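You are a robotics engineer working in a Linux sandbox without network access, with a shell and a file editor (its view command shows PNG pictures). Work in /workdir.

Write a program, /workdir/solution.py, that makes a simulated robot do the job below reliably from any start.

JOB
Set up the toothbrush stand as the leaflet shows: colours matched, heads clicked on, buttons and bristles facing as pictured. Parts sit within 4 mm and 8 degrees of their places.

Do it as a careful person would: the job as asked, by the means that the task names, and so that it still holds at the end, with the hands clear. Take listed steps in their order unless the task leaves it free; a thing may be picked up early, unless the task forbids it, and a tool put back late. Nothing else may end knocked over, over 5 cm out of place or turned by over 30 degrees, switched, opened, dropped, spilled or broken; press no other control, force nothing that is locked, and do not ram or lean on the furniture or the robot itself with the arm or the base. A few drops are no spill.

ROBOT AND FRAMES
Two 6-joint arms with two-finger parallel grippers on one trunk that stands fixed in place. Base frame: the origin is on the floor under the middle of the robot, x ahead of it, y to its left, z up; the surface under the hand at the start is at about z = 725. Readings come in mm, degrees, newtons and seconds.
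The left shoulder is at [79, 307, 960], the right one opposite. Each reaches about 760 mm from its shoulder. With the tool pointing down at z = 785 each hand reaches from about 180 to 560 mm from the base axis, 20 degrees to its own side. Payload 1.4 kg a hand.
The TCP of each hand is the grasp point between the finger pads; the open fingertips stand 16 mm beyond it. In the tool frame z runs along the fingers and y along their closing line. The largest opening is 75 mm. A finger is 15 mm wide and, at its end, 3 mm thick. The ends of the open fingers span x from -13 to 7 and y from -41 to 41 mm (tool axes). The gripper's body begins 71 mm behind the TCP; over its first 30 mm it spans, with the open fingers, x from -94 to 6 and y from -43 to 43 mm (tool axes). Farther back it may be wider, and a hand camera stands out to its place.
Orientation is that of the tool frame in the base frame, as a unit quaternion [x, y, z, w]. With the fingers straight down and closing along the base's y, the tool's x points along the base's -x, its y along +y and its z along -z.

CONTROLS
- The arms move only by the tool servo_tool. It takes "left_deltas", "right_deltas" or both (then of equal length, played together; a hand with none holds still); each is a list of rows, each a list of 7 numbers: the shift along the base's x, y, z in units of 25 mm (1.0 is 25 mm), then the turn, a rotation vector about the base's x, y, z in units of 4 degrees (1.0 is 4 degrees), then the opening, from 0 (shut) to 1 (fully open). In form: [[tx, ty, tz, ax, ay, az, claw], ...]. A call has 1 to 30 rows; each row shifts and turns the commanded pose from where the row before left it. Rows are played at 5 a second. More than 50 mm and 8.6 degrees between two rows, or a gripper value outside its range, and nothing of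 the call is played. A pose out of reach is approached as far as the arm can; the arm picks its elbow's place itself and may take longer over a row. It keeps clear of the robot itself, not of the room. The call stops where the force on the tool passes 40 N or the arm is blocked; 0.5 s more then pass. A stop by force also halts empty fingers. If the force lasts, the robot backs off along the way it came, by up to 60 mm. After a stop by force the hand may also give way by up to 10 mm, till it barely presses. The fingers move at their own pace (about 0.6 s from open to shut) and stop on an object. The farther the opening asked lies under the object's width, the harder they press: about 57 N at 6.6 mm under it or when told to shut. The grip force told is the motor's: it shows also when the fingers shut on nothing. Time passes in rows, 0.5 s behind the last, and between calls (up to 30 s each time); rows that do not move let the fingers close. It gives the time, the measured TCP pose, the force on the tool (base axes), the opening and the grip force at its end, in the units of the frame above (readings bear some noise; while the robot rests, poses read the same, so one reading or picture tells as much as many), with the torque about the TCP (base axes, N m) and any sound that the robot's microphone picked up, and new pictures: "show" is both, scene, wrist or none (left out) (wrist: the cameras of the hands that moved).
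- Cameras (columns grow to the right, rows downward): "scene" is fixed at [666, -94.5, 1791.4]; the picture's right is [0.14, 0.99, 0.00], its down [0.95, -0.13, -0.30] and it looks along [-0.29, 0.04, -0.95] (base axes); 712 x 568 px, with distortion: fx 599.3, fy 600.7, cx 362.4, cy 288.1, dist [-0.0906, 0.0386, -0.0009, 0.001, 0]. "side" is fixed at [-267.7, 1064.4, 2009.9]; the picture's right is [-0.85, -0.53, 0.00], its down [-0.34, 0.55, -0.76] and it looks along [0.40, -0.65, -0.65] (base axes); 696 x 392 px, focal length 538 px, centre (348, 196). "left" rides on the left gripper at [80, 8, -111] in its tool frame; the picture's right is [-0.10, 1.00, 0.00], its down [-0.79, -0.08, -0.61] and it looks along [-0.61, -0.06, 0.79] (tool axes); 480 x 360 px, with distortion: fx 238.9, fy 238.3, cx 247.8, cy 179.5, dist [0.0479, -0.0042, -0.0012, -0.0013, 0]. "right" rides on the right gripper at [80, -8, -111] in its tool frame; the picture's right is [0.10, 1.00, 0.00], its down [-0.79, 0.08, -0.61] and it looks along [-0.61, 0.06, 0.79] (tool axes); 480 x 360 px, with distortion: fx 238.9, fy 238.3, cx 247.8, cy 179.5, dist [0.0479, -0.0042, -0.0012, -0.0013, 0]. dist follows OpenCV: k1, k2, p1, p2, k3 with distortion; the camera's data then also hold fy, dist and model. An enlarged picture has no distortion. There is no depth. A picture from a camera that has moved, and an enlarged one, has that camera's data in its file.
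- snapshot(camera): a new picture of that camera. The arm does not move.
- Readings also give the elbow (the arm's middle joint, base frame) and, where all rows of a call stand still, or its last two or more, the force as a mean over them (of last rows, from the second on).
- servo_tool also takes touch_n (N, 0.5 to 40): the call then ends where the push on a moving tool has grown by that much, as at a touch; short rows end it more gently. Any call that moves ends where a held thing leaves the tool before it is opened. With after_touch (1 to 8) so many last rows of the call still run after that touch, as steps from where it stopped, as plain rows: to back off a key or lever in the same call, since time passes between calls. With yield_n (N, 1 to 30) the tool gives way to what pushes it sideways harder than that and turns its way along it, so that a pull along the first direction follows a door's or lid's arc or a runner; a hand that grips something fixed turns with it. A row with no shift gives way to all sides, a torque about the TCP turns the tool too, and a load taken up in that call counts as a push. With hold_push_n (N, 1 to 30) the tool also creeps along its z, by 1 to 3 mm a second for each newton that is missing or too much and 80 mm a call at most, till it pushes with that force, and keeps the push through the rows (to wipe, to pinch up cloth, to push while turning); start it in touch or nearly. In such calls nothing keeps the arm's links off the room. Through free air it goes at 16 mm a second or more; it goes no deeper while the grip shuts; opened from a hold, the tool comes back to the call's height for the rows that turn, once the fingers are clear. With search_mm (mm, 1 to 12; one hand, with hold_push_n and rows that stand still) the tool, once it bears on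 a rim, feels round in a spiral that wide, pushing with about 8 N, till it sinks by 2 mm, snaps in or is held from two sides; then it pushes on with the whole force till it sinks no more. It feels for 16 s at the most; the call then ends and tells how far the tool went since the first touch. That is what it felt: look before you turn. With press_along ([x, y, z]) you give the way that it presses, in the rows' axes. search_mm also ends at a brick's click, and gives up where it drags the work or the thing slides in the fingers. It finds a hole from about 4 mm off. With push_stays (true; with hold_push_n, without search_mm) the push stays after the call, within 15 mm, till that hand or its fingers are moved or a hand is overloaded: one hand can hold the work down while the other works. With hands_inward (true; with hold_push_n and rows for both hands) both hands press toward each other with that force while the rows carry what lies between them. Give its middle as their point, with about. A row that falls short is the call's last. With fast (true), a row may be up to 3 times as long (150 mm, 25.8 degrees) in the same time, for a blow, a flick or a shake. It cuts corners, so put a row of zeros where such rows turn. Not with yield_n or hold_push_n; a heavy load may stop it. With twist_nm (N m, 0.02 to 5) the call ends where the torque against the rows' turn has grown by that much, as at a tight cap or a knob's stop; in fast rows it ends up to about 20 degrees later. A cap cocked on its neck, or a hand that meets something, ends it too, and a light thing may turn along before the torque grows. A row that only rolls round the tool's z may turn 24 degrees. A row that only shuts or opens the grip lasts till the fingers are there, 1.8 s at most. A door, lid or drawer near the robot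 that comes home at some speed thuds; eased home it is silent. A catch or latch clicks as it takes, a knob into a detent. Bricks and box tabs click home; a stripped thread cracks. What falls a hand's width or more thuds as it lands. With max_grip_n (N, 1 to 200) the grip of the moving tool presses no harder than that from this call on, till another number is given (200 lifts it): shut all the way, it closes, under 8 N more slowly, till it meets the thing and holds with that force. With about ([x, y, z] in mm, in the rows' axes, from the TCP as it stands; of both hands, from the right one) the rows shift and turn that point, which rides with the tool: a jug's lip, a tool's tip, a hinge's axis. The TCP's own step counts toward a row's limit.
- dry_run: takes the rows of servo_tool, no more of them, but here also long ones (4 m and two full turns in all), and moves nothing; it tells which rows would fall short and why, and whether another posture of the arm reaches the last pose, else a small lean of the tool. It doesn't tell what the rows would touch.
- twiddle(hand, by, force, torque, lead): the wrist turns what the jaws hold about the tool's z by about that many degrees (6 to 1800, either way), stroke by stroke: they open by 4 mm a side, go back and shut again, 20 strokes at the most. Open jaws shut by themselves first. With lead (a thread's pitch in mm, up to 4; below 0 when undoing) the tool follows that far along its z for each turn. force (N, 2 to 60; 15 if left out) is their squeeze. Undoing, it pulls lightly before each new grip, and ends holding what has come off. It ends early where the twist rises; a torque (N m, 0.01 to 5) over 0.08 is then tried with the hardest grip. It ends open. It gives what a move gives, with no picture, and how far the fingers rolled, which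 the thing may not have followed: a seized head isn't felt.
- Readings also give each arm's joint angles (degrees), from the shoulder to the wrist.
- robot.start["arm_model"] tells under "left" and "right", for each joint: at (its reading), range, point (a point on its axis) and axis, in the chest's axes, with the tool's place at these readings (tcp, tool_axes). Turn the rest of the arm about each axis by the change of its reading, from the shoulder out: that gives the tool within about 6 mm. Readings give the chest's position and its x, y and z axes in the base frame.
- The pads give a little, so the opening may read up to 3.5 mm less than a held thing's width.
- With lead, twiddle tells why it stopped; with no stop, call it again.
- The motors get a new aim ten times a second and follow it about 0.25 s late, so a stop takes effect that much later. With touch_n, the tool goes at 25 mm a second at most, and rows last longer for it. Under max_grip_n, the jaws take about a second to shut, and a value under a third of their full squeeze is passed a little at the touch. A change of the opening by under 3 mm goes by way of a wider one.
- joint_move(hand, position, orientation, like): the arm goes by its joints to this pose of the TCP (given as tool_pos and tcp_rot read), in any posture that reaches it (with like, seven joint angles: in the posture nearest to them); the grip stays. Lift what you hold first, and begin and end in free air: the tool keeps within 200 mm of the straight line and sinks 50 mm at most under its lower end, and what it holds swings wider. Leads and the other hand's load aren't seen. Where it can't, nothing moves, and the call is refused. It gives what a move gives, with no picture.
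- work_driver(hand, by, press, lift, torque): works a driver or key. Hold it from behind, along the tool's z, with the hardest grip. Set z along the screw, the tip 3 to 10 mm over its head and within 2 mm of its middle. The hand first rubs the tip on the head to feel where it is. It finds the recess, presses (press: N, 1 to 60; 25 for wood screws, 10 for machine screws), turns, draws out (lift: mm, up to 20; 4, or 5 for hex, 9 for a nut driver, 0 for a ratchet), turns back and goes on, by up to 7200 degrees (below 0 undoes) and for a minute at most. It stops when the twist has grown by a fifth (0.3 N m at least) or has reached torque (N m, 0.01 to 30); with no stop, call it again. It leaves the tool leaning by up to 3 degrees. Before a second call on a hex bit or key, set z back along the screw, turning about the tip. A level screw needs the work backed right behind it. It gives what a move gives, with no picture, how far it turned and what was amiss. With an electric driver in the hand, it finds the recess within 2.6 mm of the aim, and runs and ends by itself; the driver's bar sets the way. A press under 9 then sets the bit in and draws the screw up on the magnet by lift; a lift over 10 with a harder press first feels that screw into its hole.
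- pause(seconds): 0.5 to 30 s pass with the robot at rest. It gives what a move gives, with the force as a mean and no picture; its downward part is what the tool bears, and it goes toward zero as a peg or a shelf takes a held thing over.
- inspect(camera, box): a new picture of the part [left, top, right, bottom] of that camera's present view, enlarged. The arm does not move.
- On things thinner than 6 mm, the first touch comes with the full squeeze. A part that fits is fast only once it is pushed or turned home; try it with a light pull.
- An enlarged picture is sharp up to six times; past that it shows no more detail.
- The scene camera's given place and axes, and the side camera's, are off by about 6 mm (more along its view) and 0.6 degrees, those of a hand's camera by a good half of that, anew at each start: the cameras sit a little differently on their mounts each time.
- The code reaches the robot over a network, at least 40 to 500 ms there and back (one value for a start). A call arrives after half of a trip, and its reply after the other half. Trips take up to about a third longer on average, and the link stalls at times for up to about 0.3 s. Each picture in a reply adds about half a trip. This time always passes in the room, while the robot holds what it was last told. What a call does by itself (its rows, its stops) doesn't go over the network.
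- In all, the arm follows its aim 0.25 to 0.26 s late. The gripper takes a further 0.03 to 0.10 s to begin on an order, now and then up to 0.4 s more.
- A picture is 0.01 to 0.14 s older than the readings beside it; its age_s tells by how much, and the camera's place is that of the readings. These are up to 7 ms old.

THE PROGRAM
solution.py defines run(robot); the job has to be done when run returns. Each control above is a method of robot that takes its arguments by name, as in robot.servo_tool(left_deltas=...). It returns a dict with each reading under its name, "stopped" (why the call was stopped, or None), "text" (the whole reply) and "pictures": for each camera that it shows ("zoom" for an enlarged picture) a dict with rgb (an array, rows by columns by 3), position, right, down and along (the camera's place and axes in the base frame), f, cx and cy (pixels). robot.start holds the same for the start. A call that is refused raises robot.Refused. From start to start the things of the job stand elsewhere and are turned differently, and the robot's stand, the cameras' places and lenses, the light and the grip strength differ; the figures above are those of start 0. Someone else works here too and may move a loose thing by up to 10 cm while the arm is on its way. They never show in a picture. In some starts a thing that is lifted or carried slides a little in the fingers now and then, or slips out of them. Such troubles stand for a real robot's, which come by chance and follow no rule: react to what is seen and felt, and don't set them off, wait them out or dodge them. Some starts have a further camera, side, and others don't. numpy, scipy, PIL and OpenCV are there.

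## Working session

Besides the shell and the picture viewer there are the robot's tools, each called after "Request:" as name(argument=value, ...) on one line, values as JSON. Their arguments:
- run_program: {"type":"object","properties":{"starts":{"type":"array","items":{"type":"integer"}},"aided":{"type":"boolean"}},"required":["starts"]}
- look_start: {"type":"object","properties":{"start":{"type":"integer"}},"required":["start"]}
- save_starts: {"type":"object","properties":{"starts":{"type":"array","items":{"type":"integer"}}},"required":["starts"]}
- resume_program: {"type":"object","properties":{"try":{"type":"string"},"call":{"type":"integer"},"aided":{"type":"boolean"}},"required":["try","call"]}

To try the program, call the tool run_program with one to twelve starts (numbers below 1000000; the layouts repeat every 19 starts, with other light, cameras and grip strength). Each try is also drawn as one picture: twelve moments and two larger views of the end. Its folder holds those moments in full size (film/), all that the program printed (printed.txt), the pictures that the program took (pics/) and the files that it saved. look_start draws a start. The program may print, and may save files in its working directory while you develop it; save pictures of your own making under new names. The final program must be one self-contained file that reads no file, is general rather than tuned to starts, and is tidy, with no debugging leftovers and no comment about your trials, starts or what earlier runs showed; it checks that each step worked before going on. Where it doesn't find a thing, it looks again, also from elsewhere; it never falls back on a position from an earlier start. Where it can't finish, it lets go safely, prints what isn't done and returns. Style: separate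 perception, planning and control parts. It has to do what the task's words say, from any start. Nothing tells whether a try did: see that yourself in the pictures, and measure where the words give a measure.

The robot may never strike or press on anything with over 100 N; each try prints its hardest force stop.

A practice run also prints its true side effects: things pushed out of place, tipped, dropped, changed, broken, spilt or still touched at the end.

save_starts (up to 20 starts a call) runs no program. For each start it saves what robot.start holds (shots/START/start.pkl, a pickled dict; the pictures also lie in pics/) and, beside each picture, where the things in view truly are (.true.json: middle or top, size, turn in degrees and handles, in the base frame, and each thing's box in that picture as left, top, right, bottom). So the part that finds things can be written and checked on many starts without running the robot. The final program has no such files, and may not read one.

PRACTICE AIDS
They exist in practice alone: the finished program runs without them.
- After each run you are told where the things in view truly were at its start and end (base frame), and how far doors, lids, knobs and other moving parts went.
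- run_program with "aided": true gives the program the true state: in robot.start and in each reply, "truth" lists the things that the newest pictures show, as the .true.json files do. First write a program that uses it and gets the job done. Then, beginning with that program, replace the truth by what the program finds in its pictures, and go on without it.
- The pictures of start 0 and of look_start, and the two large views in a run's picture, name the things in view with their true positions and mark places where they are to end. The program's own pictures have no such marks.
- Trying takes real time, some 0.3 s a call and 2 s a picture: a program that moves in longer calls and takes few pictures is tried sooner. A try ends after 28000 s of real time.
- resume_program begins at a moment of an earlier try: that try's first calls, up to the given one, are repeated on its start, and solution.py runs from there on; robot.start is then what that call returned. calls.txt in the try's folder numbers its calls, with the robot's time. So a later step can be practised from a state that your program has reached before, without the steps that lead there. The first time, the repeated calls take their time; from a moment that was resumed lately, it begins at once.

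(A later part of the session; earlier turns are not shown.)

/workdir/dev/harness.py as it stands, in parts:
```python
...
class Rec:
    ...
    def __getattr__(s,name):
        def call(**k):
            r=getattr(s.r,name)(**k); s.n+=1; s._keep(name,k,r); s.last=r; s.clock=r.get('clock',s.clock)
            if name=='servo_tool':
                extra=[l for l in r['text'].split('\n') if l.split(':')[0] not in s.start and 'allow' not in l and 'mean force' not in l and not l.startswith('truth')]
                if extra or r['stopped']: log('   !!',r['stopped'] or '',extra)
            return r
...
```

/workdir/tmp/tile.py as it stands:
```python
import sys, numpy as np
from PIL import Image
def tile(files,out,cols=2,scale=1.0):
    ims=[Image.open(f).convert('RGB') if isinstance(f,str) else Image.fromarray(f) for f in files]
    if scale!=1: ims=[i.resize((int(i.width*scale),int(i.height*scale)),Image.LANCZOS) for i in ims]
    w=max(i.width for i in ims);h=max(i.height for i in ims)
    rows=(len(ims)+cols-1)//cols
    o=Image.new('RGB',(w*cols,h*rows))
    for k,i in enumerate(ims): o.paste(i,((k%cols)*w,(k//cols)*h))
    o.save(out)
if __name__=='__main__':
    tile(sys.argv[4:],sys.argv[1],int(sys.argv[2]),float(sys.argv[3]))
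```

```bash
cd /workdir/runs; cat > ../dev/show.sh <<'EOF'
#!/bin/bash
# show.sh run from to : compact log between call numbers
awk -v a=$2 -v b=$3 '{n=substr($1,2)+0} n>=a && n<=b' /workdir/runs/$1/log.txt | sed -e "s/{'centre': /{/; s/'foot_top_z': //; s/'yaw': /y/; s/'tilt': /t/; s/  */ /g; s/np.float64//g"
EOF
chmod +x ../dev/show.sh; ../dev/show.sh 013_start36 0 999 | grep -v " see " | grep -v aligned | cut -c1-170 | head -120
```

```text
[12 18s] AROUND lost: []
[12 18s] SLIDES job 7.9 [ 419. -141. -98.] [] 0s
[13 18s] PLAN green handle 0.0 left hd-36 t20 at[365. 133. 839.] 1s
[21 55s] gripped green handle w 21.5 in hand [-1.1 0.4 -0.2]
[23 58s] lifted hd69 t20 at[ 0. 1. 110.] plan hd70 t20 at[ 0. 0. 109.] {[360.0, 133.0, 829.0], y-105.0, t1, [755.0, 904.0]}
[23 58s] set 0.0 ('stand', 'hd-29 t20 at[437. -25. 846.]') 0s
[28 71s] move rel [-1.6 -0.8 28. ] rot [-0.3 0.3 0.3] sd [1. 0.9 0.6] push -0.0 F [-0.6, 0.6, -1.2] 
[30 74s] move rel [-0. 0.6 13.6] rot [0. 0. 0.3] sd [1. 0.8 0.6] push -0.0 F [0.5, 0.3, -0.2] 
[31 76s] move rel [0.5 0.4 0.7] rot [0.1 0. 0.1] sd [1.1 0.9 0.7] push -0.0 F [-1.3, 0.8, -0.9] 
[32 78s] move rel [-0.2 0.6 -0.5] rot [0.2 0. 0.3] sd [1.1 0.9 0.7] push 3.0 F [-0.8, -0.7, 2.9] 
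[37 82s] PUT green handle rel [ 0. -0.1 -0.8] rot [-0.7 0.4 -0.4] sd [0.3 0.5 0.7] {[434.0, -25.0, 811.0], y-98.0, t0, [737.0, 885.0]}
[38 82s] PLAN orange handle 0.1 left hd-15 t20 at[399. 258. 839.] 1s
[48 104s] gripped orange handle w 23.7 in hand [0.8 0.1 0.6]
[50 107s] lifted hd90 t20 at[ -0. -0. 109.] plan hd90 t20 at[ 0. 0. 109.] {[393.0, 258.0, 829.0], y-105.0, t1, [755.0, 903.0]}
[50 107s] set 0.1 ('stand', 'hd-8 t19 at[427. -79. 845.]') 0s
[56 125s] move rel [ 0.2 0.2 30.3] rot [-0. -0.1 -0.2] sd [1. 0.9 0.6] push -0.0 F [3.7, -1.8, -0.8] 
[58 128s] move rel [-0.7 1.2 15.1] rot [ 0.1 -0. 0.2] sd [1. 0.9 0.6] push -0.0 F [-0.2, -1.2, -1.1] 
[59 130s] move rel [-0.2 0.7 2.2] rot [ 0. -0.2 0.1] sd [1.1 1. 0.7] push -0.0 F [0.0, -0.3, -0.8] 
[60 132s] move rel [-1.6 -0.4 0.2] rot [-0.1 0. 0.2] sd [1.1 1. 0.7] push 3.0 F [-0.2, -0.4, 0.8] 
[65 136s] PUT orange handle rel [-1. -0.9 -0.7] rot [-0.7 -0. -0.2] sd [0.2 0.5 0.7] {[426.0, -78.0, 811.0], y-98.0, t0, [737.0, 885.0]}
[66 136s] PLAN purple handle 0.2 left hd-26 t30 at[382. 195. 839.] 1s
[75 161s] gripped purple handle w 22.1 in hand [-0.1 0.3 -0.3]
[77 163s] lifted hd79 t30 at[ -1. -0. 109.] plan hd80 t30 at[ 0. 0. 109.] {[374.0, 195.0, 829.0], y-104.0, t1, [754.0, 903.0]}
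[77 163s] set 0.2 ('stand', 'hd-19 t29 at[ 421. -133. 846.]') 0s
[83 183s] move rel [-0.9 -0.3 29.9] rot [-0.2 0. 0.1] sd [1. 1. 0.7] push -0.0 F [1.0, 0.1, -1.4] 
[85 185s] move rel [-0.3 0.4 30.9] rot [-0. -0.2 0. ] sd [0.8 0.8 0.5] push -0.0 F [0.4, -0.5, -0.1] 
[87 188s] move rel [ 1. -0.4 14.2] rot [-0.1 -0.2 -0.1] sd [1. 1. 0.6] push -0.0 F [0.2, -0.5, -1.6] 
[88 190s] move rel [1.2 0.5 1.6] rot [ 0. -0.5 -0.1] sd [1. 1.1 0.7] push -0.0 F [0.2, -0.4, -1.1] 
[89 192s] move rel [ 0.2 -0.6 -0.5] rot [ 0. -0.1 0. ] sd [1.1 1.1 0.8] push 3.0 F [1.0, -1.3, 3.9] 
[94 197s] PUT purple handle rel [ 0.6 -0.9 0.1] rot [-0.5 0.1 0.6] sd [0.3 0.8 0.5] {[418.0, -134.0, 811.0], y-97.0, t0, [737.0, 885.0]}
[95 197s] PLAN green ring 1.3 right hd-2 t20 at[ 547. -268. 743.] 0s
[107 228s] gripped green ring w 17.4 in hand 
[109 230s] lifted hd0 t20 at[-2. 0. 18.] plan hd0 t20 at[-1. 0. 19.] {[548.0, -265.0, 754.0], y-164.0, t0, [750.0, 758.0]}
[109 230s] set 0.3 ('green handle', 'hd32 t20 at[434. -26. 877.]') 0s
[116 247s] second view ['left'] ['hd-49 t34 at[347. 125. 896.]']
[117 250s] move rel [-0.2 -0.4 31.9] rot [0. 0.3 0.2] sd [0.6 1.2 0.6] push -0.0 F [-0.3, 0.4, 0.0] 
[120 254s] move rel [-0.7 0.1 16.1] rot [-0. 0. 0.] sd [0.5 1.1 0.5] push -0.0 F [-0.5, -0.3, 1.0] 
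[121 256s] move rel [ 0.6 -0.4 0.9] rot [-0. -0.1 0. ] sd [0.7 1.2 0.7] push -0.0 F [-0.2, -0.5, 0.3] 
[122 257s] move rel [ 0.9 -0.2 0.1] rot [ 0. -0.3 -0.1] sd [0.7 1.2 0.7] push 2.0 F [-0.5, 0.3, 4.2] 
[127 262s] PUT green ring rel [-0.7 -0.4 0.6] rot [0.4 0.3 0.1] sd [1.1 0.2 1.1] {[434.0, -25.0, 863.0], y-130.0, t0, [859.0, 867.0]}
[128 262s] PLAN orange ring 1.3 right hd-12 t20 at[ 581. -402. 744.] 0s
[136 277s] gripped orange ring w 16.8 in hand 
[138 279s] lifted hd-10 t20 at[-1. 0. 18.] plan hd-10 t20 at[-1. 0. 19.] {[581.0, -401.0, 752.0], y159.0, t0, [748.0, 756.0]}
[138 279s] set 0.3 ('orange handle', 'hd22 t20 at[426. -79. 877.]') 0s
[143 288s] second view ['left'] ['hd-49 t34 at[347. 124. 896.]']
[144 291s] move rel [ 0.3 -0.3 33.2] rot [-0.2 -0.1 -0.1] sd [0.6 1.1 0.5] push -0.0 F [-0.5, 0.5, -0.4] 
[147 294s] move rel [ 0.5 -0.2 16.5] rot [-0.1 0.2 -0. ] sd [0.5 1. 0.5] push -0.0 F [-0.9, -0.6, 0.5] 
[148 296s] move rel [0.5 0.1 0.2] rot [-0. 0.1 -0. ] sd [0.7 1.1 0.7] push -0.0 F [1.3, 0.3, 1.2] 
[149 297s] move rel [ 0.4 -0.4 -0.4] rot [ 0.1 -0.1 0. ] sd [0.7 1.1 0.7] push 2.0 F [-0.8, 0.0, 2.4] 
[154 302s] PUT orange ring rel [-0.7 -0.1 0.7] rot [0. 0.2 0. ] sd [1. 0.2 0.9] {[426.0, -78.0, 863.0], y-166.0, t0, [859.0, 867.0]}
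[155 302s] PLAN purple ring 1.3 right hd-20 t20 at[ 460. -453. 744.] 0s
[163 318s] gripped purple ring w 16.8 in hand 
[165 320s] lifted hd-20 t20 at[ 0. -0. 18.] plan hd-20 t20 at[-1. 1. 19.] {[462.0, -453.0, 755.0], y171.0, t0, [751.0, 759.0]}
[165 320s] set 0.3 ('purple handle', 'hd13 t19 at[ 420. -135. 877.]') 0s
[171 333s] second view ['left'] ['hd-57 t60 at[398. 51. 919.]']
[172 336s] move rel [-0. 0.5 33. ] rot [ 0.1 0.1 -0.6] sd [1. 1. 0.9] push -0.0 F [0.4, 0.7, -0.8] 
[175 338s] move rel [ 0.6 0.5 32.4] rot [ 0.1 -0.1 -0.6] sd [0.3 0.8 0.3] push -0.0 F [0.7, -1.2, 0.0] 
[178 341s] move rel [-0.2 0.1 31.9] rot [-0. 0.1 -1.4] sd [0.3 0.8 0.3] push -0.0 F [0.2, -0.1, 0.4] 
[181 343s] move rel [ 0.3 -0.4 33.5] rot [ 0.1 -0.1 -1.3] sd [0.3 0.8 0.3] push -0.0 F [0.3, 0.1, -0.7] 
[184 347s] move rel [ 0.1 -0.9 16.8] rot [ 0.1 -0.1 -1.4] sd [0.5 0.9 0.5] push -0.0 F [0.3, -0.3, 0.6] 
[185 349s] move rel [ 0.2 -0.9 1.2] rot [ 0. -0.2 -1.4] sd [0.7 1. 0.6] push -0.0 F [0.3, 0.1, 0.0] 
[186 350s] move rel [ 0.5 -0.6 -0.7] rot [ 0.1 -0.1 -1.4] sd [0.7 1. 0.7] push 2.0 F [0.2, 0.7, 2.4] 
[191 354s] PUT purple ring rel [-0.7 -0.3 0.4] rot [-0.2 -0. -1.7] sd [1. 0.3 1. ] {[419.0, -135.0, 863.0], y-156.0, t0, [859.0, 867.0]}
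[192 354s] PLAN first head 0.8 right hd-10 t20 at[ 388. -391. 758.] 0s
[204 379s] gripped first head w 12.6 in hand [-0.7 -0.3 0.1]
[206 381s] lifted hd80 t20 at[ 0. -0. 24.] plan hd80 t20 at[-0. -1. 24.] {[385.0, -390.0, 794.0], y-93.0, t0, [759.0, 830.0]}
[206 381s] set 0.4 ('green handle', 'hd-18 t21 at[435. -25. 891.]') 0s
[216 413s] second view ['left'] ['hd-103 t32 at[435. 179. 852.]']
[217 416s] move rel [-1.3 0. 25.8] rot [-0. 0.1 0. ] sd [1.6 2. 2. ] push -0.0 F [1.1, 0.9, -0.3] 
[220 419s] move rel [-0.2 -0.2 25.1] rot [-0.3 0.2 0.1] sd [1.2 1.4 1.1] push -0.0 F [0.4, 0.7, 0.2] 
[223 423s] move rel [ 1.8 0.7 25. ] rot [ 0.2 -0.1 -0. ] sd [1.2 1.3 1. ] push -0.0 F [0.1, 0.4, 1.0] 
[226 426s] move rel [ 0.9 0.3 25.4] rot [ 0.1 -0.1 -0. ] sd [1.2 1.1 0.9] push -0.0 F [-1.4, -0.8, -1.1] 
[229 429s] move rel [-0.1 0.1 26.3] rot [ 0.1 0.1 -0.1] sd [1.2 1.1 0.8] push -0.0 F [0.1, 0.9, -0.3] 
[232 434s] move rel [-0.6 -1. 6.9] rot [-0. -0.1 0.2] sd [1.3 1.1 0.9] push -0.0 F [-0.7, -0.1, 0.2] 
[233 435s] move rel [-0.9 0.6 0.3] rot [0.1 0.1 0.1] sd [1.3 1.2 1. ] push -0.0 F [0.1, -0.2, 0.9] 
[234 438s] move rel [-0.4 -0.5 -1.8] rot [-0.3 0. -0.1] sd [1.3 1.2 1. ] push 13.0 F [0.1, -0.6, 12.9] 
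[235 441s] move rel [-0.7 -1.5 -3.1] rot [-0.5 0.2 0. ] sd [1.3 1.2 1. ] push 19.5 F [-0.4, -0.8, 19.7] 
[237 446s] move rel [-1.9 2.3 22.9] rot [0.2 0.5 0.1] sd [1.4 1.3 1.1] push -0.0 F [-0.4, -1.0, -0.7] 
[238 447s] move rel [-0. 1. 25.1] rot [ 0.1 0. -0. ] sd [1.5 1.7 1.6] push -0.0 F [-0.1, 0.0, -0.4] 
[241 450s] move rel [-0.2 0.7 25.2] rot [0.1 0. 0.1] sd [1.2 1.2 1. ] push -0.0 F [0.1, 0.1, -0.5] 
[244 454s] move rel [ 0.4 0.5 24.3] rot [-0. 0.1 0.1] sd [1.2 1.1 0.9] push -0.0 F [1.0, 0.3, 0.0] 
[247 457s] move rel [-0.6 -0. 24.2] rot [0. 0. 0.] sd [1.2 1.1 0.8] push -0.0 F [0.2, 0.2, 0.3] 
[249 457s] TROUBLE in insert : the green handle is not where it was
[250 461s] move rel [ 0.1 -0.5 30.2] rot [-0.1 -0.1 0. ] sd [1.2 1.1 0.8] push -0.0 F [-0.4, -0.7, -0.4] 
[250 461s] Trying again: the green handle is not where it was.
[251 462s] set 0.4 ('green handle', 'hd-18 t21 at[435. -39. 891.]') 0s
[260 487s] second view ['left'] ['hd-69 t56 at[565. 130. 966.]']
[261 490s] move rel [ 0.1 -0.4 23.8] rot [-0.4 -0.1 -0. ] sd [0.9 0.9 0.6] push -0.0 F [0.5, 0.1, -0.2] 
[264 495s] move rel [-2.6 1.8 11.6] rot [ 0.5 0.5 -0.1] sd [0.8 0.8 0.5] push -0.0 F [0.2, 0.8, 1.6] 
[265 496s] move rel [-2.4 2.2 6.5] rot [ 0.6 0.5 -0.2] sd [0.9 0.9 0.5] push -0.0 F [-0.5, 0.5, 3.4] 
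[266 500s] !! ['heard: snap']
[266 500s] move rel [-0.4 -1.5 -2.1] rot [-0.3 -0.5 0. ] sd [1. 0.9 0.7] push 13.0 F [-0.3, -0.5, 12.9] heard: snap
[271 505s] PUT first head rel [ 0.4 -0.4 0. ] rot [-0.8 0.2 -1.3] sd [0.2 0.8 0.9] {[430.0, -25.0, 903.0], y-96.0, t0, [867.0, 938.0]}
[272 505s] PLAN second head 0.7 right hd-5 t20 at[ 384. -441. 758.] 0s
[272 505s] way right 62 5.0s
[281 535s] gripped second head w 12.5 in hand [-0.4 -0.3 -0.2]
[283 538s] lifted hd90 t20 at[ 0. -1. 25.] plan hd90 t20 at[-0. -1. 24.] {[384.0, -440.0, 795.0], y-93.0, t1, [759.0, 830.0]}
[283 538s] set 0.3 ('orange handle', 'hd-8 t20 at[427. -78. 892.]') 0s
[290 556s] second view ['left'] ['hd-83 t39 at[417. 100. 879.]']
[291 559s] move rel [-0.6 -0.7 24.1] rot [-0.1 -0.1 0.1] sd [1.2 1.9 2. ] push -0.0 F [-0.2, -0.1, 0.8] 
[294 562s] move rel [-0.3 0.1 24.1] rot [ 0.2 -0.1 0. ] sd [0.7 0.6 0.3] push -0.0 F [1.0, 0.1, -0.4] 
[297 567s] move rel [-2.4 1.1 12.3] rot [0.7 0.6 0.2] sd [0.8 0.7 0.5] push -0.0 F [0.9, 1.2, 1.6] 
[298 569s] move rel [-2.5 2.1 6.9] rot [0.9 0.7 0.2] sd [0.9 0.8 0.5] push -0.0 F [0.4, -0.1, 2.0] 
[299 572s] !! ['heard: snap']
[299 572s] move rel [-0.5 -1.3 -1.9] rot [-0.2 -0. -0.2] sd [0.9 0.9 0.7] push 13.0 F [0.6, -0.7, 13.6] heard: snap
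[304 577s] PUT second head rel [-0.1 -0.6 0.1] rot [-2.7 0.1 1.1] sd [0.2 0.9 0.9] {[423.0, -78.0, 903.0], y-97.0, t0, [867.0, 938.0]}
[305 577s] PLAN third head 0.6 right hd-4 t20 at[ 381. -491. 758.] 0s
[305 577s] way right 49 4.6s
[314 604s] gripped third head w 12.8 in hand [0.2 0.4 0.5]
[316 606s] lifted hd90 t20 at[-0. -1. 24.] plan hd90 t20 at[-0. -1. 24.] {[380.0, -490.0, 794.0], y-93.0, t0, [759.0, 830.0]}
[316 606s] set 0.4 ('purple handle', 'hd-7 t20 at[ 419. -134. 891.]') 0s
[321 618s] second view ['left'] ['hd-83 t39 at[417. 100. 879.]']
[322 621s] move rel [ 0.6 0.4 24.9] rot [-0.1 0. -0.2] sd [1.2 1.9 2. ] push -0.0 F [0.5, -0.6, -0.3] 
[325 626s] move rel [-2. 2.5 12.4] rot [ 0.9 0.5 -0. ] sd [0.9 0.7 0.5] push -0.0 F [0.3, -0.8, 2.6] 
[326 627s] move rel [-3. 4.5 7.4] rot [1.6 0.9 0.1] sd [0.9 0.8 0.6] push -0.0 F [-1.2, -0.1, 2.5] 
[327 630s] !! ['heard: snap']
[327 630s] move rel [-1.1 -1.3 -1.7] rot [-0.4 0. 0.1] sd [1. 0.9 0.8] push 13.0 F [0.2, -0.2, 13.4] heard: snap
[332 636s] PUT third head rel [-0.1 -0.4 -0.1] rot [-2.7 0.1 1.4] sd [0.2 0.8 0.8] {[415.0, -134.0, 903.0], y-96.0, t0, [867.0, 938.0]}
[333 636s] PLAN dispenser 0.9 right hd66 t40 at[529. 10. 803.] 3s
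[335 650s] way right 52 6.4s
```

View /workdir/runs/013_start36/film.png

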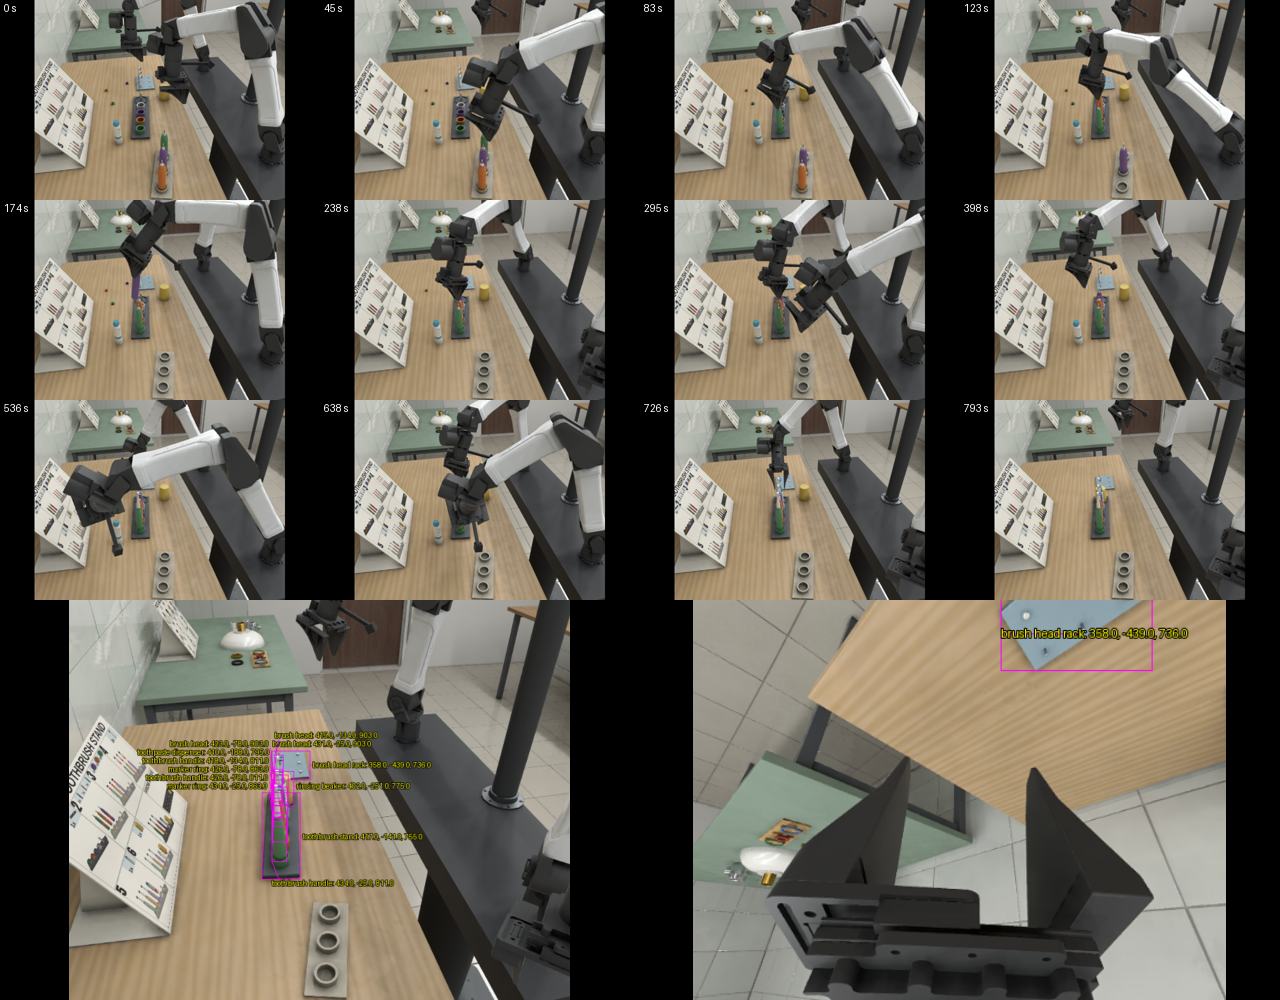

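```bash
cd /workdir/runs; ../dev/show.sh 013_start36 205 300 | grep " see " | cut -c1-200 | head -60; cd 013_start36/ov; python3 /workdir/tmp/tile.py /workdir/tmp/a.png 4 1 0206* 0230* 0231* 0249* 0262* 0263* 0295* 0296*
```

```text
[206 381s] see right z fihead:165/0.49/20w - sehead:226/0.88/1 rack:23/1.00/1
[211 400s] see right disp:115/0.95/3 orhand:32/1.00/1 grhand:26/1.00/0 puhand:25/1.00/0 fihead:68/0.34/7w - stan:19/0.95/0 - grring:30/0.90/0 puring:29/0.90/1 orring:28/0.96/0
[213 404s] see right stan:145/0.92/3 disp:129/0.97/2 grhand:83/1.00/2 orhand:81/1.00/0 puhand:77/1.00/1 fihead:74/0.55/2w - orring:25/0.92/0 puring:24/0.96/0 grring:25/0.92/0
[216 413s] see left disp:136/0.95/7 stan:89/0.98/9w grhand:67/1.00/1 beak:51/0.98/2 rack:19/1.00/0 - hold:31/1.00/1 grring:12/0.75/1 - fihead:2/0.00/0 -
[218 416s] see left z grhand:19/0.74/0 - fihead:10/0.10/0 - orhand:13/1.00/1w - grring:32/0.66/3w - beak:12/1.00/3 - puhand:12/0.75/1w - orring:22/0.82/2w - puring:13/1.00/1w -
[219 416s] see right z disp:332/0.97/4 grhand:96/0.16/30w - orhand:8/0.25/3 - fihead:66/0.67/0w grring:53/0.19/1 - orring:27/0.11/0 MISS
[221 419s] see left z grhand:24/0.54/0 - fihead:12/0.33/2 - grring:34/0.59/2w - orhand:14/0.86/0 - beak:12/1.00/2 - puhand:11/0.82/1w - orring:23/0.83/2w - puring:15/1.00/1w -
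[222 419s] see right z disp:332/0.97/2 grhand:95/0.20/29w - orhand:101/0.39/59w - fihead:77/0.70/0 grring:53/0.17/0w - orring:25/0.12/0 -
[224 423s] see left z grhand:26/0.50/0 - fihead:10/0.50/1 - grring:33/0.67/2w - orhand:13/1.00/1w - beak:12/1.00/1 - puhand:11/0.55/0 - orring:23/0.78/2w - puring:15/1.00/1w -
[225 423s] see right z disp:333/0.96/0 grhand:96/0.16/22w - orhand:100/0.29/48w - fihead:77/0.71/0 grring:52/0.15/1 - orring:26/0.12/0 -
[227 426s] see left z grhand:24/0.54/0 - fihead:8/0.50/1 - grring:33/0.67/2w - orhand:13/1.00/1w - beak:12/1.00/1 - puhand:11/0.64/0 - orring:24/0.79/2w - puring:15/1.00/1w -
[228 426s] see right z disp:332/0.98/2 grhand:94/0.10/16w - orhand:99/0.25/39w - fihead:77/0.70/0 grring:51/0.16/1 - orring:28/0.11/0 MISS
[230 429s] see left z grhand:24/0.50/0 - fihead:9/0.44/3 - orhand:14/0.93/0 - grring:34/0.68/2w - beak:13/1.00/0 - puhand:8/0.12/0 - orring:24/0.75/2w - puring:14/0.79/1w -
[231 429s] see right z disp:332/0.97/3 grhand:88/0.15/14w - orhand:99/0.22/37w - fihead:78/0.71/0 grring:54/0.17/0w - orring:32/0.09/0w MISS
[239 447s] see left z grhand:23/0.57/1 - fihead:9/0.56/1 - grring:34/0.71/3w - orhand:14/0.93/0 - beak:13/1.00/1 - orring:23/0.78/2w - puhand:8/0.12/0 - puring:15/1.00/1w -
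[240 447s] see right z disp:333/0.97/0 grhand:93/0.14/22w - orhand:8/0.00/3 - fihead:77/0.71/0 grring:54/0.17/0w - orring:26/0.04/0 MISS
[242 450s] see left z grhand:23/0.61/1 - fihead:9/0.56/2 - grring:33/0.76/2w orhand:14/0.93/0 - beak:13/1.00/0 - orring:25/0.72/2w - puhand:8/0.12/0 - puring:15/1.00/1w -
[243 450s] see right z disp:333/0.98/1 grhand:84/0.14/15w MISS orhand:9/0.11/3 - fihead:77/0.71/0 grring:48/0.19/0w - orring:27/0.04/0 MISS
[245 454s] see left z grhand:66/0.38/1w - fihead:9/0.67/2 - orhand:13/1.00/1w - beak:12/1.00/0 - orring:26/0.77/1w - grring:31/0.84/0 puhand:8/0.50/0 - puring:15/0.80/1w -
[246 454s] see right z disp:333/0.96/0 grhand:95/0.16/25w MISS orhand:9/0.11/2 - fihead:81/0.70/0w grring:44/0.18/0 - orring:24/0.12/0 -
[248 457s] see left z grhand:38/0.45/2 - fihead:10/0.70/2 - orhand:14/0.93/0 - beak:13/1.00/0 - orring:26/0.73/1w - grring:32/0.81/0 puhand:9/0.22/0 - puring:15/0.93/1w -
[249 457s] see right z disp:335/0.96/0 grhand:83/0.36/10w MISS orhand:10/0.10/2 - fihead:81/0.69/0 grring:44/0.18/0 - orring:24/0.08/0w MISS
[252 462s] see right stan:107/0.83/7w disp:133/0.98/0 grhand:90/0.99/0 orhand:82/0.98/0 puhand:83/0.99/0 fihead:96/0.61/1 grring:25/1.00/4 orring:26/0.96/0 puring:26/0.92/0
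[255 471s] see right stan:159/0.88/0 disp:133/0.98/0 grhand:89/0.99/0 orhand:82/0.98/0 puhand:83/1.00/0 fihead:95/0.57/0 - orring:26/0.96/0 puring:26/0.92/0 grring:25/0.96/2
[257 476s] see right stan:146/0.91/1 disp:128/0.97/0 grhand:84/0.98/1 orhand:79/0.99/0 puhand:77/0.96/0 fihead:61/0.61/1w - grring:25/0.92/1 orring:26/0.96/0 puring:24/0.96/0
[260 487s] see left disp:70/1.00/3 grhand:65/0.91/0 stan:53/0.89/3 beak:42/1.00/2 orhand:36/1.00/0 puhand:34/0.91/1 rack:21/0.95/2 sehead:21/0.90/1 thhead:19/0.84/0 - fihead:20/1.00/3 grring:17/0.82/6
[262 490s] see left z rack:40/0.95/2 grhand:35/0.91/1 puhand:31/1.00/1 beak:32/1.00/16 sehead:77/0.87/2 orhand:26/0.96/1 thhead:70/0.91/0 fihead:56/0.95/1 grring:66/1.00/2w orring:15/0.87/2w puring:24
[263 490s] see right z disp:335/0.99/2 grhand:47/0.98/0 orhand:38/1.00/0 fihead:69/0.70/0 grring:63/0.97/0 orring:34/0.97/0
[270 505s] see right stan:233/0.93/2 disp:122/0.98/1 puhand:81/1.00/1 orhand:79/1.00/0 grhand:76/1.00/6 fihead:80/0.81/2w orring:22/0.95/0 puring:23/0.96/0
[271 505s] see right z disp:281/0.99/6 fihead:204/0.74/3 orhand:37/0.81/0 orring:62/0.95/2 grhand:17/1.00/0w - grring:36/0.97/1w
[272 505s] see scene stan:168/0.96/9 disp:54/1.00/0 grhand:49/0.98/0 beak:48/1.00/1 hold:94/1.00/1 orhand:16/0.81/0 - fihead:32/0.97/0
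[275 526s] see right rack:40/1.00/3 thhead:92/0.78/0w stan:26/0.96/2 sehead:82/0.77/0w
[277 530s] see right rack:63/1.00/2 thhead:112/0.87/1 sehead:105/0.89/0 stan:19/0.95/3w -
[278 530s] see right z sehead:272/0.81/1 thhead:193/0.84/0 rack:28/1.00/3
[280 534s] see right z sehead:289/0.70/1 thhead:174/0.91/0 rack:25/1.00/1
[283 538s] see right z sehead:164/0.56/21w - thhead:185/0.81/0w rack:33/1.00/2
[286 546s] see right disp:142/0.99/1 orhand:45/0.98/0 grhand:44/0.98/0 puhand:36/1.00/1 fihead:94/0.90/4 sehead:52/0.58/7w - stan:12/1.00/0 - orring:28/0.93/1 puring:29/0.93/0 grring:15/0.80/0 -
[288 550s] see right stan:133/0.92/0 puhand:83/1.00/0 orhand:82/0.96/0 grhand:70/1.00/1 disp:32/0.94/0 fihead:83/0.64/5w sehead:95/0.60/2w - puring:25/0.96/0 orring:24/0.92/0 grring:11/0.73/0 -
[290 556s] see left stan:144/0.84/8w disp:158/0.98/1 grhand:90/0.94/12 beak:44/1.00/3 orhand:43/1.00/0 puhand:36/0.89/0 rack:36/1.00/0 fihead:62/0.97/0 thhead:27/0.85/0 sehead:10/1.00/0 - grring:9/0.8
[292 559s] see left z fihead:222/0.90/1 thhead:110/0.92/6 puhand:27/0.85/0 orhand:25/0.80/0w sehead:49/0.94/0 grring:42/0.90/1 orring:27/0.89/0 puring:26/0.92/0
[293 559s] see right z disp:58/0.98/0 orhand:50/0.98/0 puhand:22/1.00/0 sehead:61/0.74/0w grhand:21/1.00/0 orring:63/0.95/0 fihead:49/1.00/2 puring:26/0.96/0 grring:21/1.00/0
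[295 562s] see left z fihead:222/0.92/0 thhead:109/0.94/2 puhand:24/0.83/0 orhand:25/0.80/0w sehead:49/0.94/0 grring:43/0.88/0 orring:27/0.85/0 puring:26/0.88/0
[296 562s] see right z disp:55/1.00/0 orhand:48/0.96/0 puhand:23/1.00/0 sehead:64/0.70/0w grhand:20/1.00/0 orring:63/0.97/0 fihead:48/1.00/1 puring:27/0.96/0 grring:22/0.95/0
```

View /workdir/tmp/a.png

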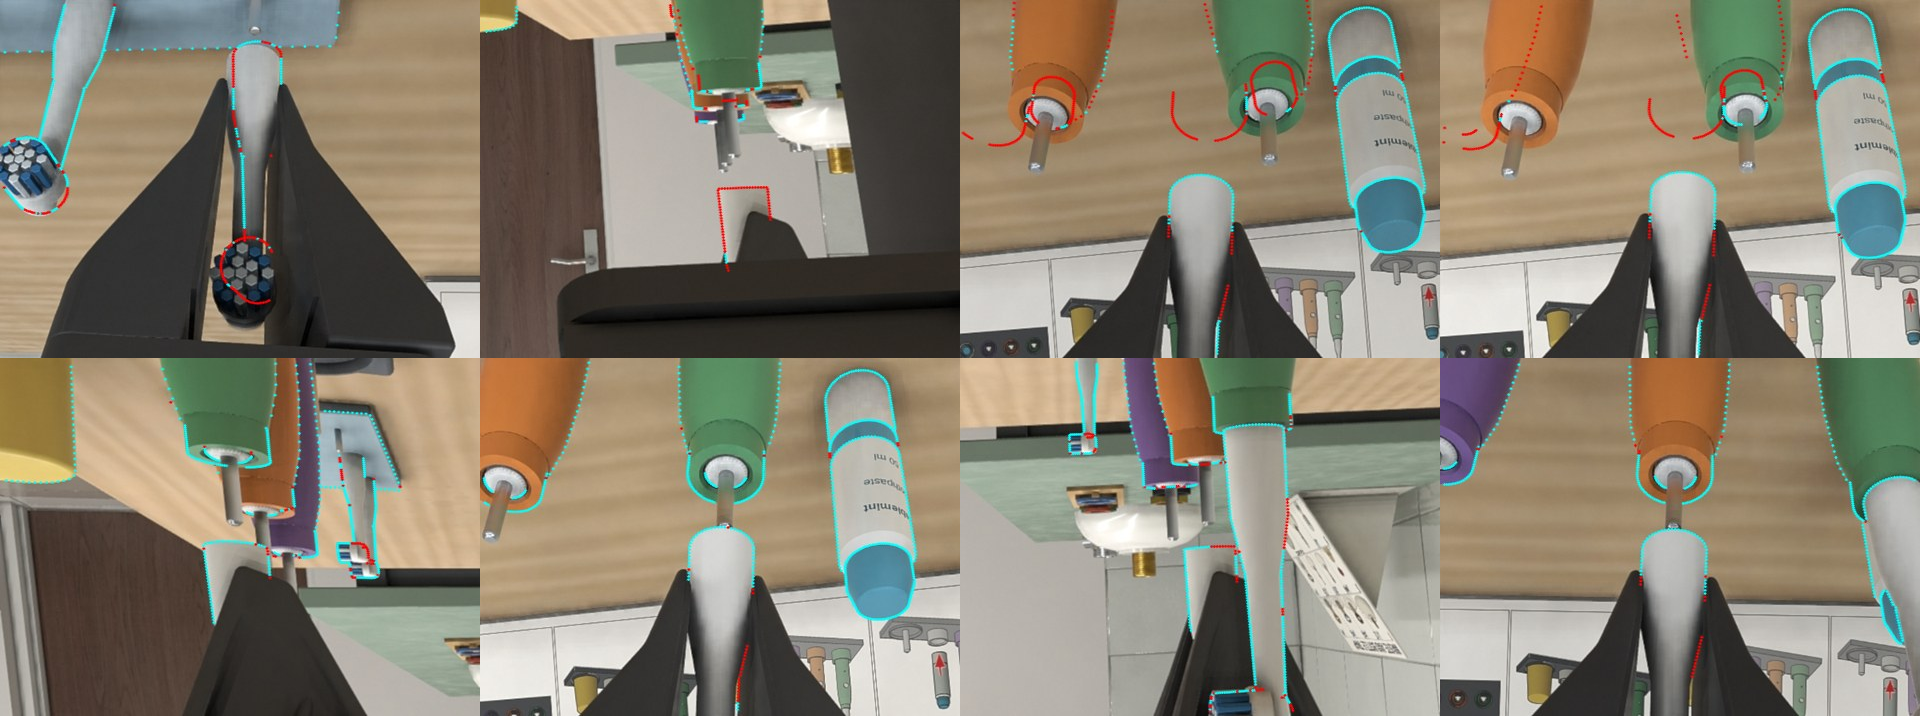

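```bash
cd /workdir/runs; ../dev/show.sh 013_start38 0 999 | grep -v " see " | grep -v -E "aligned|move rel| set |lifted" | cut -c1-175 | head -100
```

```text
[12 21s] AROUND lost: []
[12 21s] SLIDES job 8.6 [370. -68. -78.] [] 0s
[13 21s] PLAN green handle 0.0 left hd-50 t20 at[367. 159. 841.] 1s
[23 65s] gripped green handle w 21.6 in hand [0.9 0.3 0.8]
[39 93s] PUT green handle rel [-0.3 -1.6 -0.1] rot [-0.5 0.6 -0.9] sd [0.4 0.5 0.8] {[352.0, 38.0, 811.0], y-78.0, t0, [737.0, 885.0]}
[40 93s] PLAN orange handle 0.2 left hd-50 t10 at[391. 288. 840.] 1s
[50 119s] gripped orange handle w 21.5 in hand [ 1.2 -1. 1.6]
[52 121s] way left 59 8.5s
[67 162s] PUT orange handle rel [-0.2 -0.5 0.4] rot [ 0.1 -0.1 0.3] sd [0.4 0.4 0.9] {[364.0, -15.0, 811.0], y-77.0, t0, [737.0, 885.0]}
[68 162s] PLAN purple handle 0.1 left hd-51 t10 at[381. 224. 840.] 1s
[80 191s] gripped purple handle w 21.8 in hand [ 0.3 -0.4 1.4]
[99 226s] PUT purple handle rel [-0.2 0.2 0.7] rot [ 0.1 -0.2 -0.3] sd [0.4 0.4 0.9] {[376.0, -68.0, 811.0], y-77.0, t0, [737.0, 885.0]}
[100 226s] PLAN green ring 1.3 right hd-21 t20 at[ 317. -406. 743.] 1s
[106 244s] !! stopped in row 7 (right hand): the force on the tool passed its limit at 40 N (the readings are from after the stop); the commanded pose is now the measured one 
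[106 244s] TROUBLE in move : stopped in row 7 (right hand): the force on the tool passed its limit at 40 N (the readings are from after the stop); the commanded pose is now th
[107 245s] !! ['stops so far: 1, the hardest at 40 N']
[108 247s] !! ['stops so far: 1, the hardest at 40 N']
[108 247s] Trying again: stopped in row 7 (right hand): the force on the tool passed its limit at 40 N (the readings are from after the stop); the commanded pose is now the me
[109 247s] PLAN green ring 1.3 right hd-21 t20 at[ 317. -405. 743.] 0s
[111 252s] !! ['stops so far: 1, the hardest at 40 N']
[114 256s] !! ['stops so far: 1, the hardest at 40 N']
[116 258s] !! ['stops so far: 1, the hardest at 40 N']
[116 258s] gripped green ring w 17.1 in hand 
[117 260s] !! ['stops so far: 1, the hardest at 40 N']
[119 268s] !! ['stops so far: 1, the hardest at 40 N']
[120 273s] !! ['stops so far: 1, the hardest at 40 N']
[121 280s] !! ['stops so far: 1, the hardest at 40 N']
[122 282s] !! ['stops so far: 1, the hardest at 40 N']
[124 285s] !! ['stops so far: 1, the hardest at 40 N']
[126 294s] !! ['stops so far: 1, the hardest at 40 N']
[127 296s] !! ['stops so far: 1, the hardest at 40 N']
[128 296s] second view ['left'] ['hd-52 t29 at[207. 140. 896.]']
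[129 300s] !! ['stops so far: 1, the hardest at 40 N']
[132 303s] !! ['stops so far: 1, the hardest at 40 N']
[135 307s] !! ['stops so far: 1, the hardest at 40 N']
[136 309s] !! ['stops so far: 1, the hardest at 40 N']
[137 310s] !! ['stops so far: 1, the hardest at 40 N']
[138 312s] !! ['stops so far: 1, the hardest at 40 N']
[139 313s] !! ['stops so far: 1, the hardest at 40 N']
[140 315s] !! ['stops so far: 1, the hardest at 40 N']
[142 315s] PUT green ring rel [-1.3 0.3 0.8] rot [-0.3 -0. -1.1] sd [0.9 0.4 0.9] {[353.0, 38.0, 863.0], y-117.0, t0, [859.0, 867.0]}
[143 315s] PLAN orange ring 1.3 right hd-3 t20 at[ 299. -307. 743.] 1s
[144 326s] !! ['stops so far: 1, the hardest at 40 N']
[146 330s] !! ['stops so far: 1, the hardest at 40 N']
[149 334s] !! ['stops so far: 1, the hardest at 40 N']
[151 336s] !! ['stops so far: 1, the hardest at 40 N']
[151 336s] gripped orange ring w 16.4 in hand 
[152 338s] !! ['stops so far: 1, the hardest at 40 N']
[154 346s] !! ['stops so far: 1, the hardest at 40 N']
[155 348s] !! ['stops so far: 1, the hardest at 40 N']
[156 354s] !! ['stops so far: 1, the hardest at 40 N']
[158 358s] !! ['stops so far: 1, the hardest at 40 N']
[160 366s] !! ['stops so far: 1, the hardest at 40 N']
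[161 369s] !! ['stops so far: 1, the hardest at 40 N']
[162 369s] second view ['left'] ['hd-39 t49 at[258. 120. 900.]']
[163 372s] !! ['stops so far: 1, the hardest at 40 N']
[166 375s] !! ['stops so far: 1, the hardest at 40 N']
[169 378s] !! ['stops so far: 1, the hardest at 40 N']
[172 382s] !! ['stops so far: 1, the hardest at 40 N']
[173 384s] !! ['stops so far: 1, the hardest at 40 N']
[174 386s] !! ['stops so far: 1, the hardest at 40 N']
[175 387s] !! ['stops so far: 1, the hardest at 40 N']
[176 388s] !! ['stops so far: 1, the hardest at 40 N']
[177 390s] !! ['stops so far: 1, the hardest at 40 N']
[179 390s] PUT orange ring rel [-1.1 -0.7 0.8] rot [-0.3 0. -0.3] sd [1. 0.2 1. ] {[364.0, -15.0, 863.0], y173.0, t0, [859.0, 867.0]}
[180 390s] PLAN purple ring 1.3 right hd-10 t20 at[ 582. -391. 743.] 0s
[181 401s] !! ['stops so far: 1, the hardest at 40 N']
[183 403s] !! ['stops so far: 1, the hardest at 40 N']
[186 406s] !! ['stops so far: 1, the hardest at 40 N']
[187 408s] !! ['stops so far: 1, the hardest at 40 N']
[187 408s] TROUBLE in grasp : the purple ring is not where it was
[187 408s] Trying again: the purple ring is not where it was.
[188 408s] PLAN purple ring 1.6 right hd-10 t30 at[ 628. -424. 743.] 0s
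[189 410s] !! ['stops so far: 1, the hardest at 40 N']
[191 413s] !! ['stops so far: 1, the hardest at 40 N']
[194 416s] !! ['stops so far: 1, the hardest at 40 N']
[196 419s] !! ['stops so far: 1, the hardest at 40 N']
[198 420s] !! ['stops so far: 1, the hardest at 40 N']
[200 422s] !! ['stops so far: 1, the hardest at 40 N']
[200 422s] gripped purple ring w 16.7 in hand 
[201 425s] !! ['stops so far: 1, the hardest at 40 N']
[203 432s] !! ['stops so far: 1, the hardest at 40 N']
[204 436s] !! ['stops so far: 1, the hardest at 40 N']
[205 443s] !! ['stops so far: 1, the hardest at 40 N']
[206 444s] !! ['stops so far: 1, the hardest at 40 N']
[208 448s] !! ['stops so far: 1, the hardest at 40 N']
[210 457s] !! ['stops so far: 1, the hardest at 40 N']
[211 459s] !! ['stops so far: 1, the hardest at 40 N']
[212 459s] second view ['left'] ['hd-51 t52 at[300. 84. 915.]']
[213 462s] !! ['stops so far: 1, the hardest at 40 N']
[216 466s] !! ['stops so far: 1, the hardest at 40 N']
[219 469s] !! ['stops so far: 1, the hardest at 40 N']
[222 473s] !! ['stops so far: 1, the hardest at 40 N']
[225 476s] !! ['stops so far: 1, the hardest at 40 N']
[228 481s] !! ['stops so far: 1, the hardest at 40 N']
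[229 483s] !! ['stops so far: 1, the hardest at 40 N']
[230 484s] !! ['stops so far: 1, the hardest at 40 N']
[231 486s] !! ['stops so far: 1, the hardest at 40 N']
[232 487s] !! ['stops so far: 1, the hardest at 40 N']
[233 489s] !! ['stops so far: 1, the hardest at 40 N']
```

```bash
cd /workdir; sed -i "s/and not l.startswith('truth')\]/and not l.startswith(('truth','stops so far'))]/" dev/harness.py; sed -i 's#| sed -e#| grep -v "stops so far" | sed -e#' dev/show.sh; cd runs;  ../dev/show.sh 013_start38 100 107 | cut -c1-200; ../dev/show.sh 013_start38 234 999 | grep -v " see " | grep -v -E "aligned|move rel| set " | cut -c1-150 | head -70; cd ../dev;  python3 lag.py ../runs/013_start38 right 100 108; ls ../runs/013_start38/film
```

```text
[100 226s] see scene stan:174/0.95/6 rack:117/0.99/1 disp:67/0.96/0 beak:59/0.98/1 puhand:49/0.96/1 hold:45/0.93/1 thhead:43/0.84/0 sehead:41/0.83/0 fihead:37/0.86/1 orhand:8/0.88/0 - grring:18/0.94/0
[100 226s] PLAN green ring 1.3 right hd-21 t20 at[ 317. -406. 743.] 1s
[102 236s] see right rack:109/1.00/1 fihead:76/0.79/1w sehead:71/0.75/7 thhead:60/0.77/1w grring:38/0.97/2 puring:17/1.00/3 - orring:10/1.00/1 -
[104 240s] see right rack:98/1.00/1 fihead:77/0.75/0w orring:54/0.96/2 grring:39/1.00/1 thhead:16/0.75/1w - sehead:19/0.79/2w -
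[105 240s] see right z grring:117/0.79/1w
[105 240s] aligned [-0.1 1. -0. ] [0. 0.3 0.1] 
[106 244s] TROUBLE in move : stopped in row 7 (right hand): the force on the tool passed its limit at 40 N (the readings are from after the stop); the commanded pose is now the measured one
[235 489s] PUT purple ring rel [ 0.1 -0.1 0. ] rot [-0.4 -0.4 -3.4] sd [1.2 0.2 0.8] {[376.0, -68.0, 863.0], y-74.0, t0, [859.0, 867.0]}
[236 489s] PLAN first head 0.8 right hd-1 t20 at[ 434. -311. 758.] 0s
[236 489s] way right 30 4.8s
[246 516s] gripped first head w 12.3 in hand [-0.9 -0.4 0.6]
[248 518s] lifted hd90 t20 at[ 0. -0. 24.] plan hd90 t20 at[-0. -1. 24.] {[439.0, -320.0, 795.0], y-90.0, t0, [759.0, 831.0]}
[256 549s] second view ['left'] ['hd-38 t43 at[333. 321. 900.]']
[271 568s] TROUBLE in insert : the green handle is not where it was
[272 573s] Trying again: the green handle is not where it was.
[277 578s] second view ['left'] ['hd-38 t43 at[333. 321. 900.]']
[300 614s] PUT first head rel [ 0.1 0.2 -0.6] rot [-0.1 0.2 -2.8] sd [0.2 0.9 0.9] {[350.0, 38.0, 903.0], y-82.0, t0, [867.0, 938.0]}
[301 614s] PLAN second head 0.7 right hd-7 t19 at[ 434. -361. 758.] 0s
[301 614s] way right 43 5.7s
[310 644s] gripped second head w 12.2 in hand [-0.9 -0.6 -0.9]
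[312 646s] lifted hd90 t20 at[ 0. -1. 25.] plan hd90 t20 at[-0. -1. 24.] {[442.0, -371.0, 795.0], y-90.0, t0, [759.0, 831.0]}
[318 666s] second view ['left'] ['hd-53 t49 at[259. 167. 874.]']
[339 698s] PUT second head rel [ 0.2 -0.5 0.1] rot [ 0.1 -0.3 4.4] sd [0.2 0.9 1. ] {[361.0, -16.0, 903.0], y-71.0, t0, [867.0, 938.0]}
[340 698s] PLAN third head 0.6 right hd5 t10 at[ 434. -411. 757.] 0s
[352 733s] gripped third head w 12.4 in hand [-1. -0.2 -0.2]
[354 735s] lifted hd90 t10 at[ 0. 1. 25.] plan hd90 t10 at[-0. -0. 24.] {[440.0, -420.0, 794.0], y-90.0, t0, [759.0, 830.0]}
[361 750s] second view ['left'] ['hd-53 t49 at[257. 167. 872.]']
[378 779s] PUT third head rel [-0.1 0.5 -0.3] rot [-0.7 -0. -4.4] sd [0.2 0.9 1.2] {[374.0, -69.0, 903.0], y-82.0, t0, [867.0, 938.0]}
[379 779s] PLAN dispenser 0.9 right hd39 t50 at[514. 188. 802.] 2s
[379 779s] way right 46 4.5s
[390 810s] gripped dispenser w 25.7 in hand 
[392 812s] lifted hd40 t50 at[ 2. 1. 75.] plan hd40 t50 at[ 0. 0. 76.] {[516.0, 172.0, 799.0], y-85.0, t1, [741.0, 857.0]}
[392 812s] way right 72 7.4s
[407 854s] PUT dispenser rel [-0.9 -0.9 1.3] rot [-0.7 0.7 -1.1] sd [0.3 0.4 0.3] {[387.0, -123.0, 795.0], y-65.0, t0, [737.0, 853.0]}
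[408 854s] PLAN beaker 0.3 right hd49 t30 at[503. 27. 799.] 3s
[408 854s] way right 69 5.0s
[420 893s] gripped beaker w 49.9 in hand 
[422 896s] lifted hd45 t30 at[ 1. 1. 73.] plan hd40 t30 at[ 0. 0. 75.] {[507.0, 15.0, 786.0], y-155.0, t1, [748.0, 825.0]}
[422 896s] way right 52 4.4s
[520 1070s] TROUBLE in insert : the beaker does not go into its seat
[521 1072s] Trying again: the beaker does not go into its seat.
[535 1093s] PUT beaker rel [-3.1 -6. 2.2] rot [ 0.7 -1. -3.1] sd [0.3 0.3 0.5] {[400.0, -185.0, 775.0], y-126.0, t0, [737.0, 813.0]}
[536 1093s] PLAN beaker 0.3 right hd-32 t10 at[ 393. -178. 813.] 3s
[548 1120s] gripped beaker w 50.2 in hand 
[550 1122s] lifted hd-56 t10 at[-0. 0. 74.] plan hd-60 t10 at[ 0. 0. 75.] {[399.0, -186.0, 800.0], y-126.0, t1, [762.0, 839.0]}
[627 1259s] TROUBLE in insert : the beaker does not go into its seat
[628 1260s] Trying again: the beaker does not go into its seat.
[708 1397s] TROUBLE in insert : the beaker does not go into its seat
[709 1398s] Trying again: the beaker does not go into its seat.
[723 1417s] PUT beaker rel [-0.4 -1.3 4. ] rot [-1.5 -1.4 1.5] sd [0.2 0.3 0.6] {[402.0, -185.0, 775.0], y-128.0, t0, [737.0, 813.0]}
[727 1437s] Not done: ['second head']
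[727 1437s] END cpu 303
101 daim [ 20.86  17.95  29.41 -45.03  -0.18   2.87] dq [ 20.67  17.85  29.19 -45.23   0.16   2.89] lag [ 0.09  0.4   0.14 -0.31 -0.23  0.04]
103 daim [  6.65   6.04   7.95 -13.41  -0.25   1.04] dq [  6.55   6.27   8.06 -13.5   -0.11   0.99] lag [ 0.19  0.18  0.03 -0.22 -0.36  0.1 ]
106 daim [ 0.15 11.09 -2.29 -8.02  0.24 -0.04] dq [ 0.35 11.27 -2.26 -8.24 -0.12  0.06] lag [0. 0. 0. 0. 0. 0.]
107 daim [0. 0. 0. 0. 0. 0.] dq [-0.01 -0.01  0.02 -0.01  0.   -0.01] lag [ 0.01  0.01 -0.02  0.01 -0.    0.01]
108 daim [ -0.12 -11.52   2.15   9.23  -0.27  -0.09] dq [ -0.03 -11.13   2.18   8.66  -0.26   0.07] lag [-0.08 -0.38 -0.05  0.58 -0.01 -0.15]
00_0s.png
01_63s.png
02_119s.png
03_174s.png
04_261s.png
05_393s.png
06_578s.png
07_702s.png
08_858s.png
09_1006s.png
10_1215s.png
11_1437s.png
```

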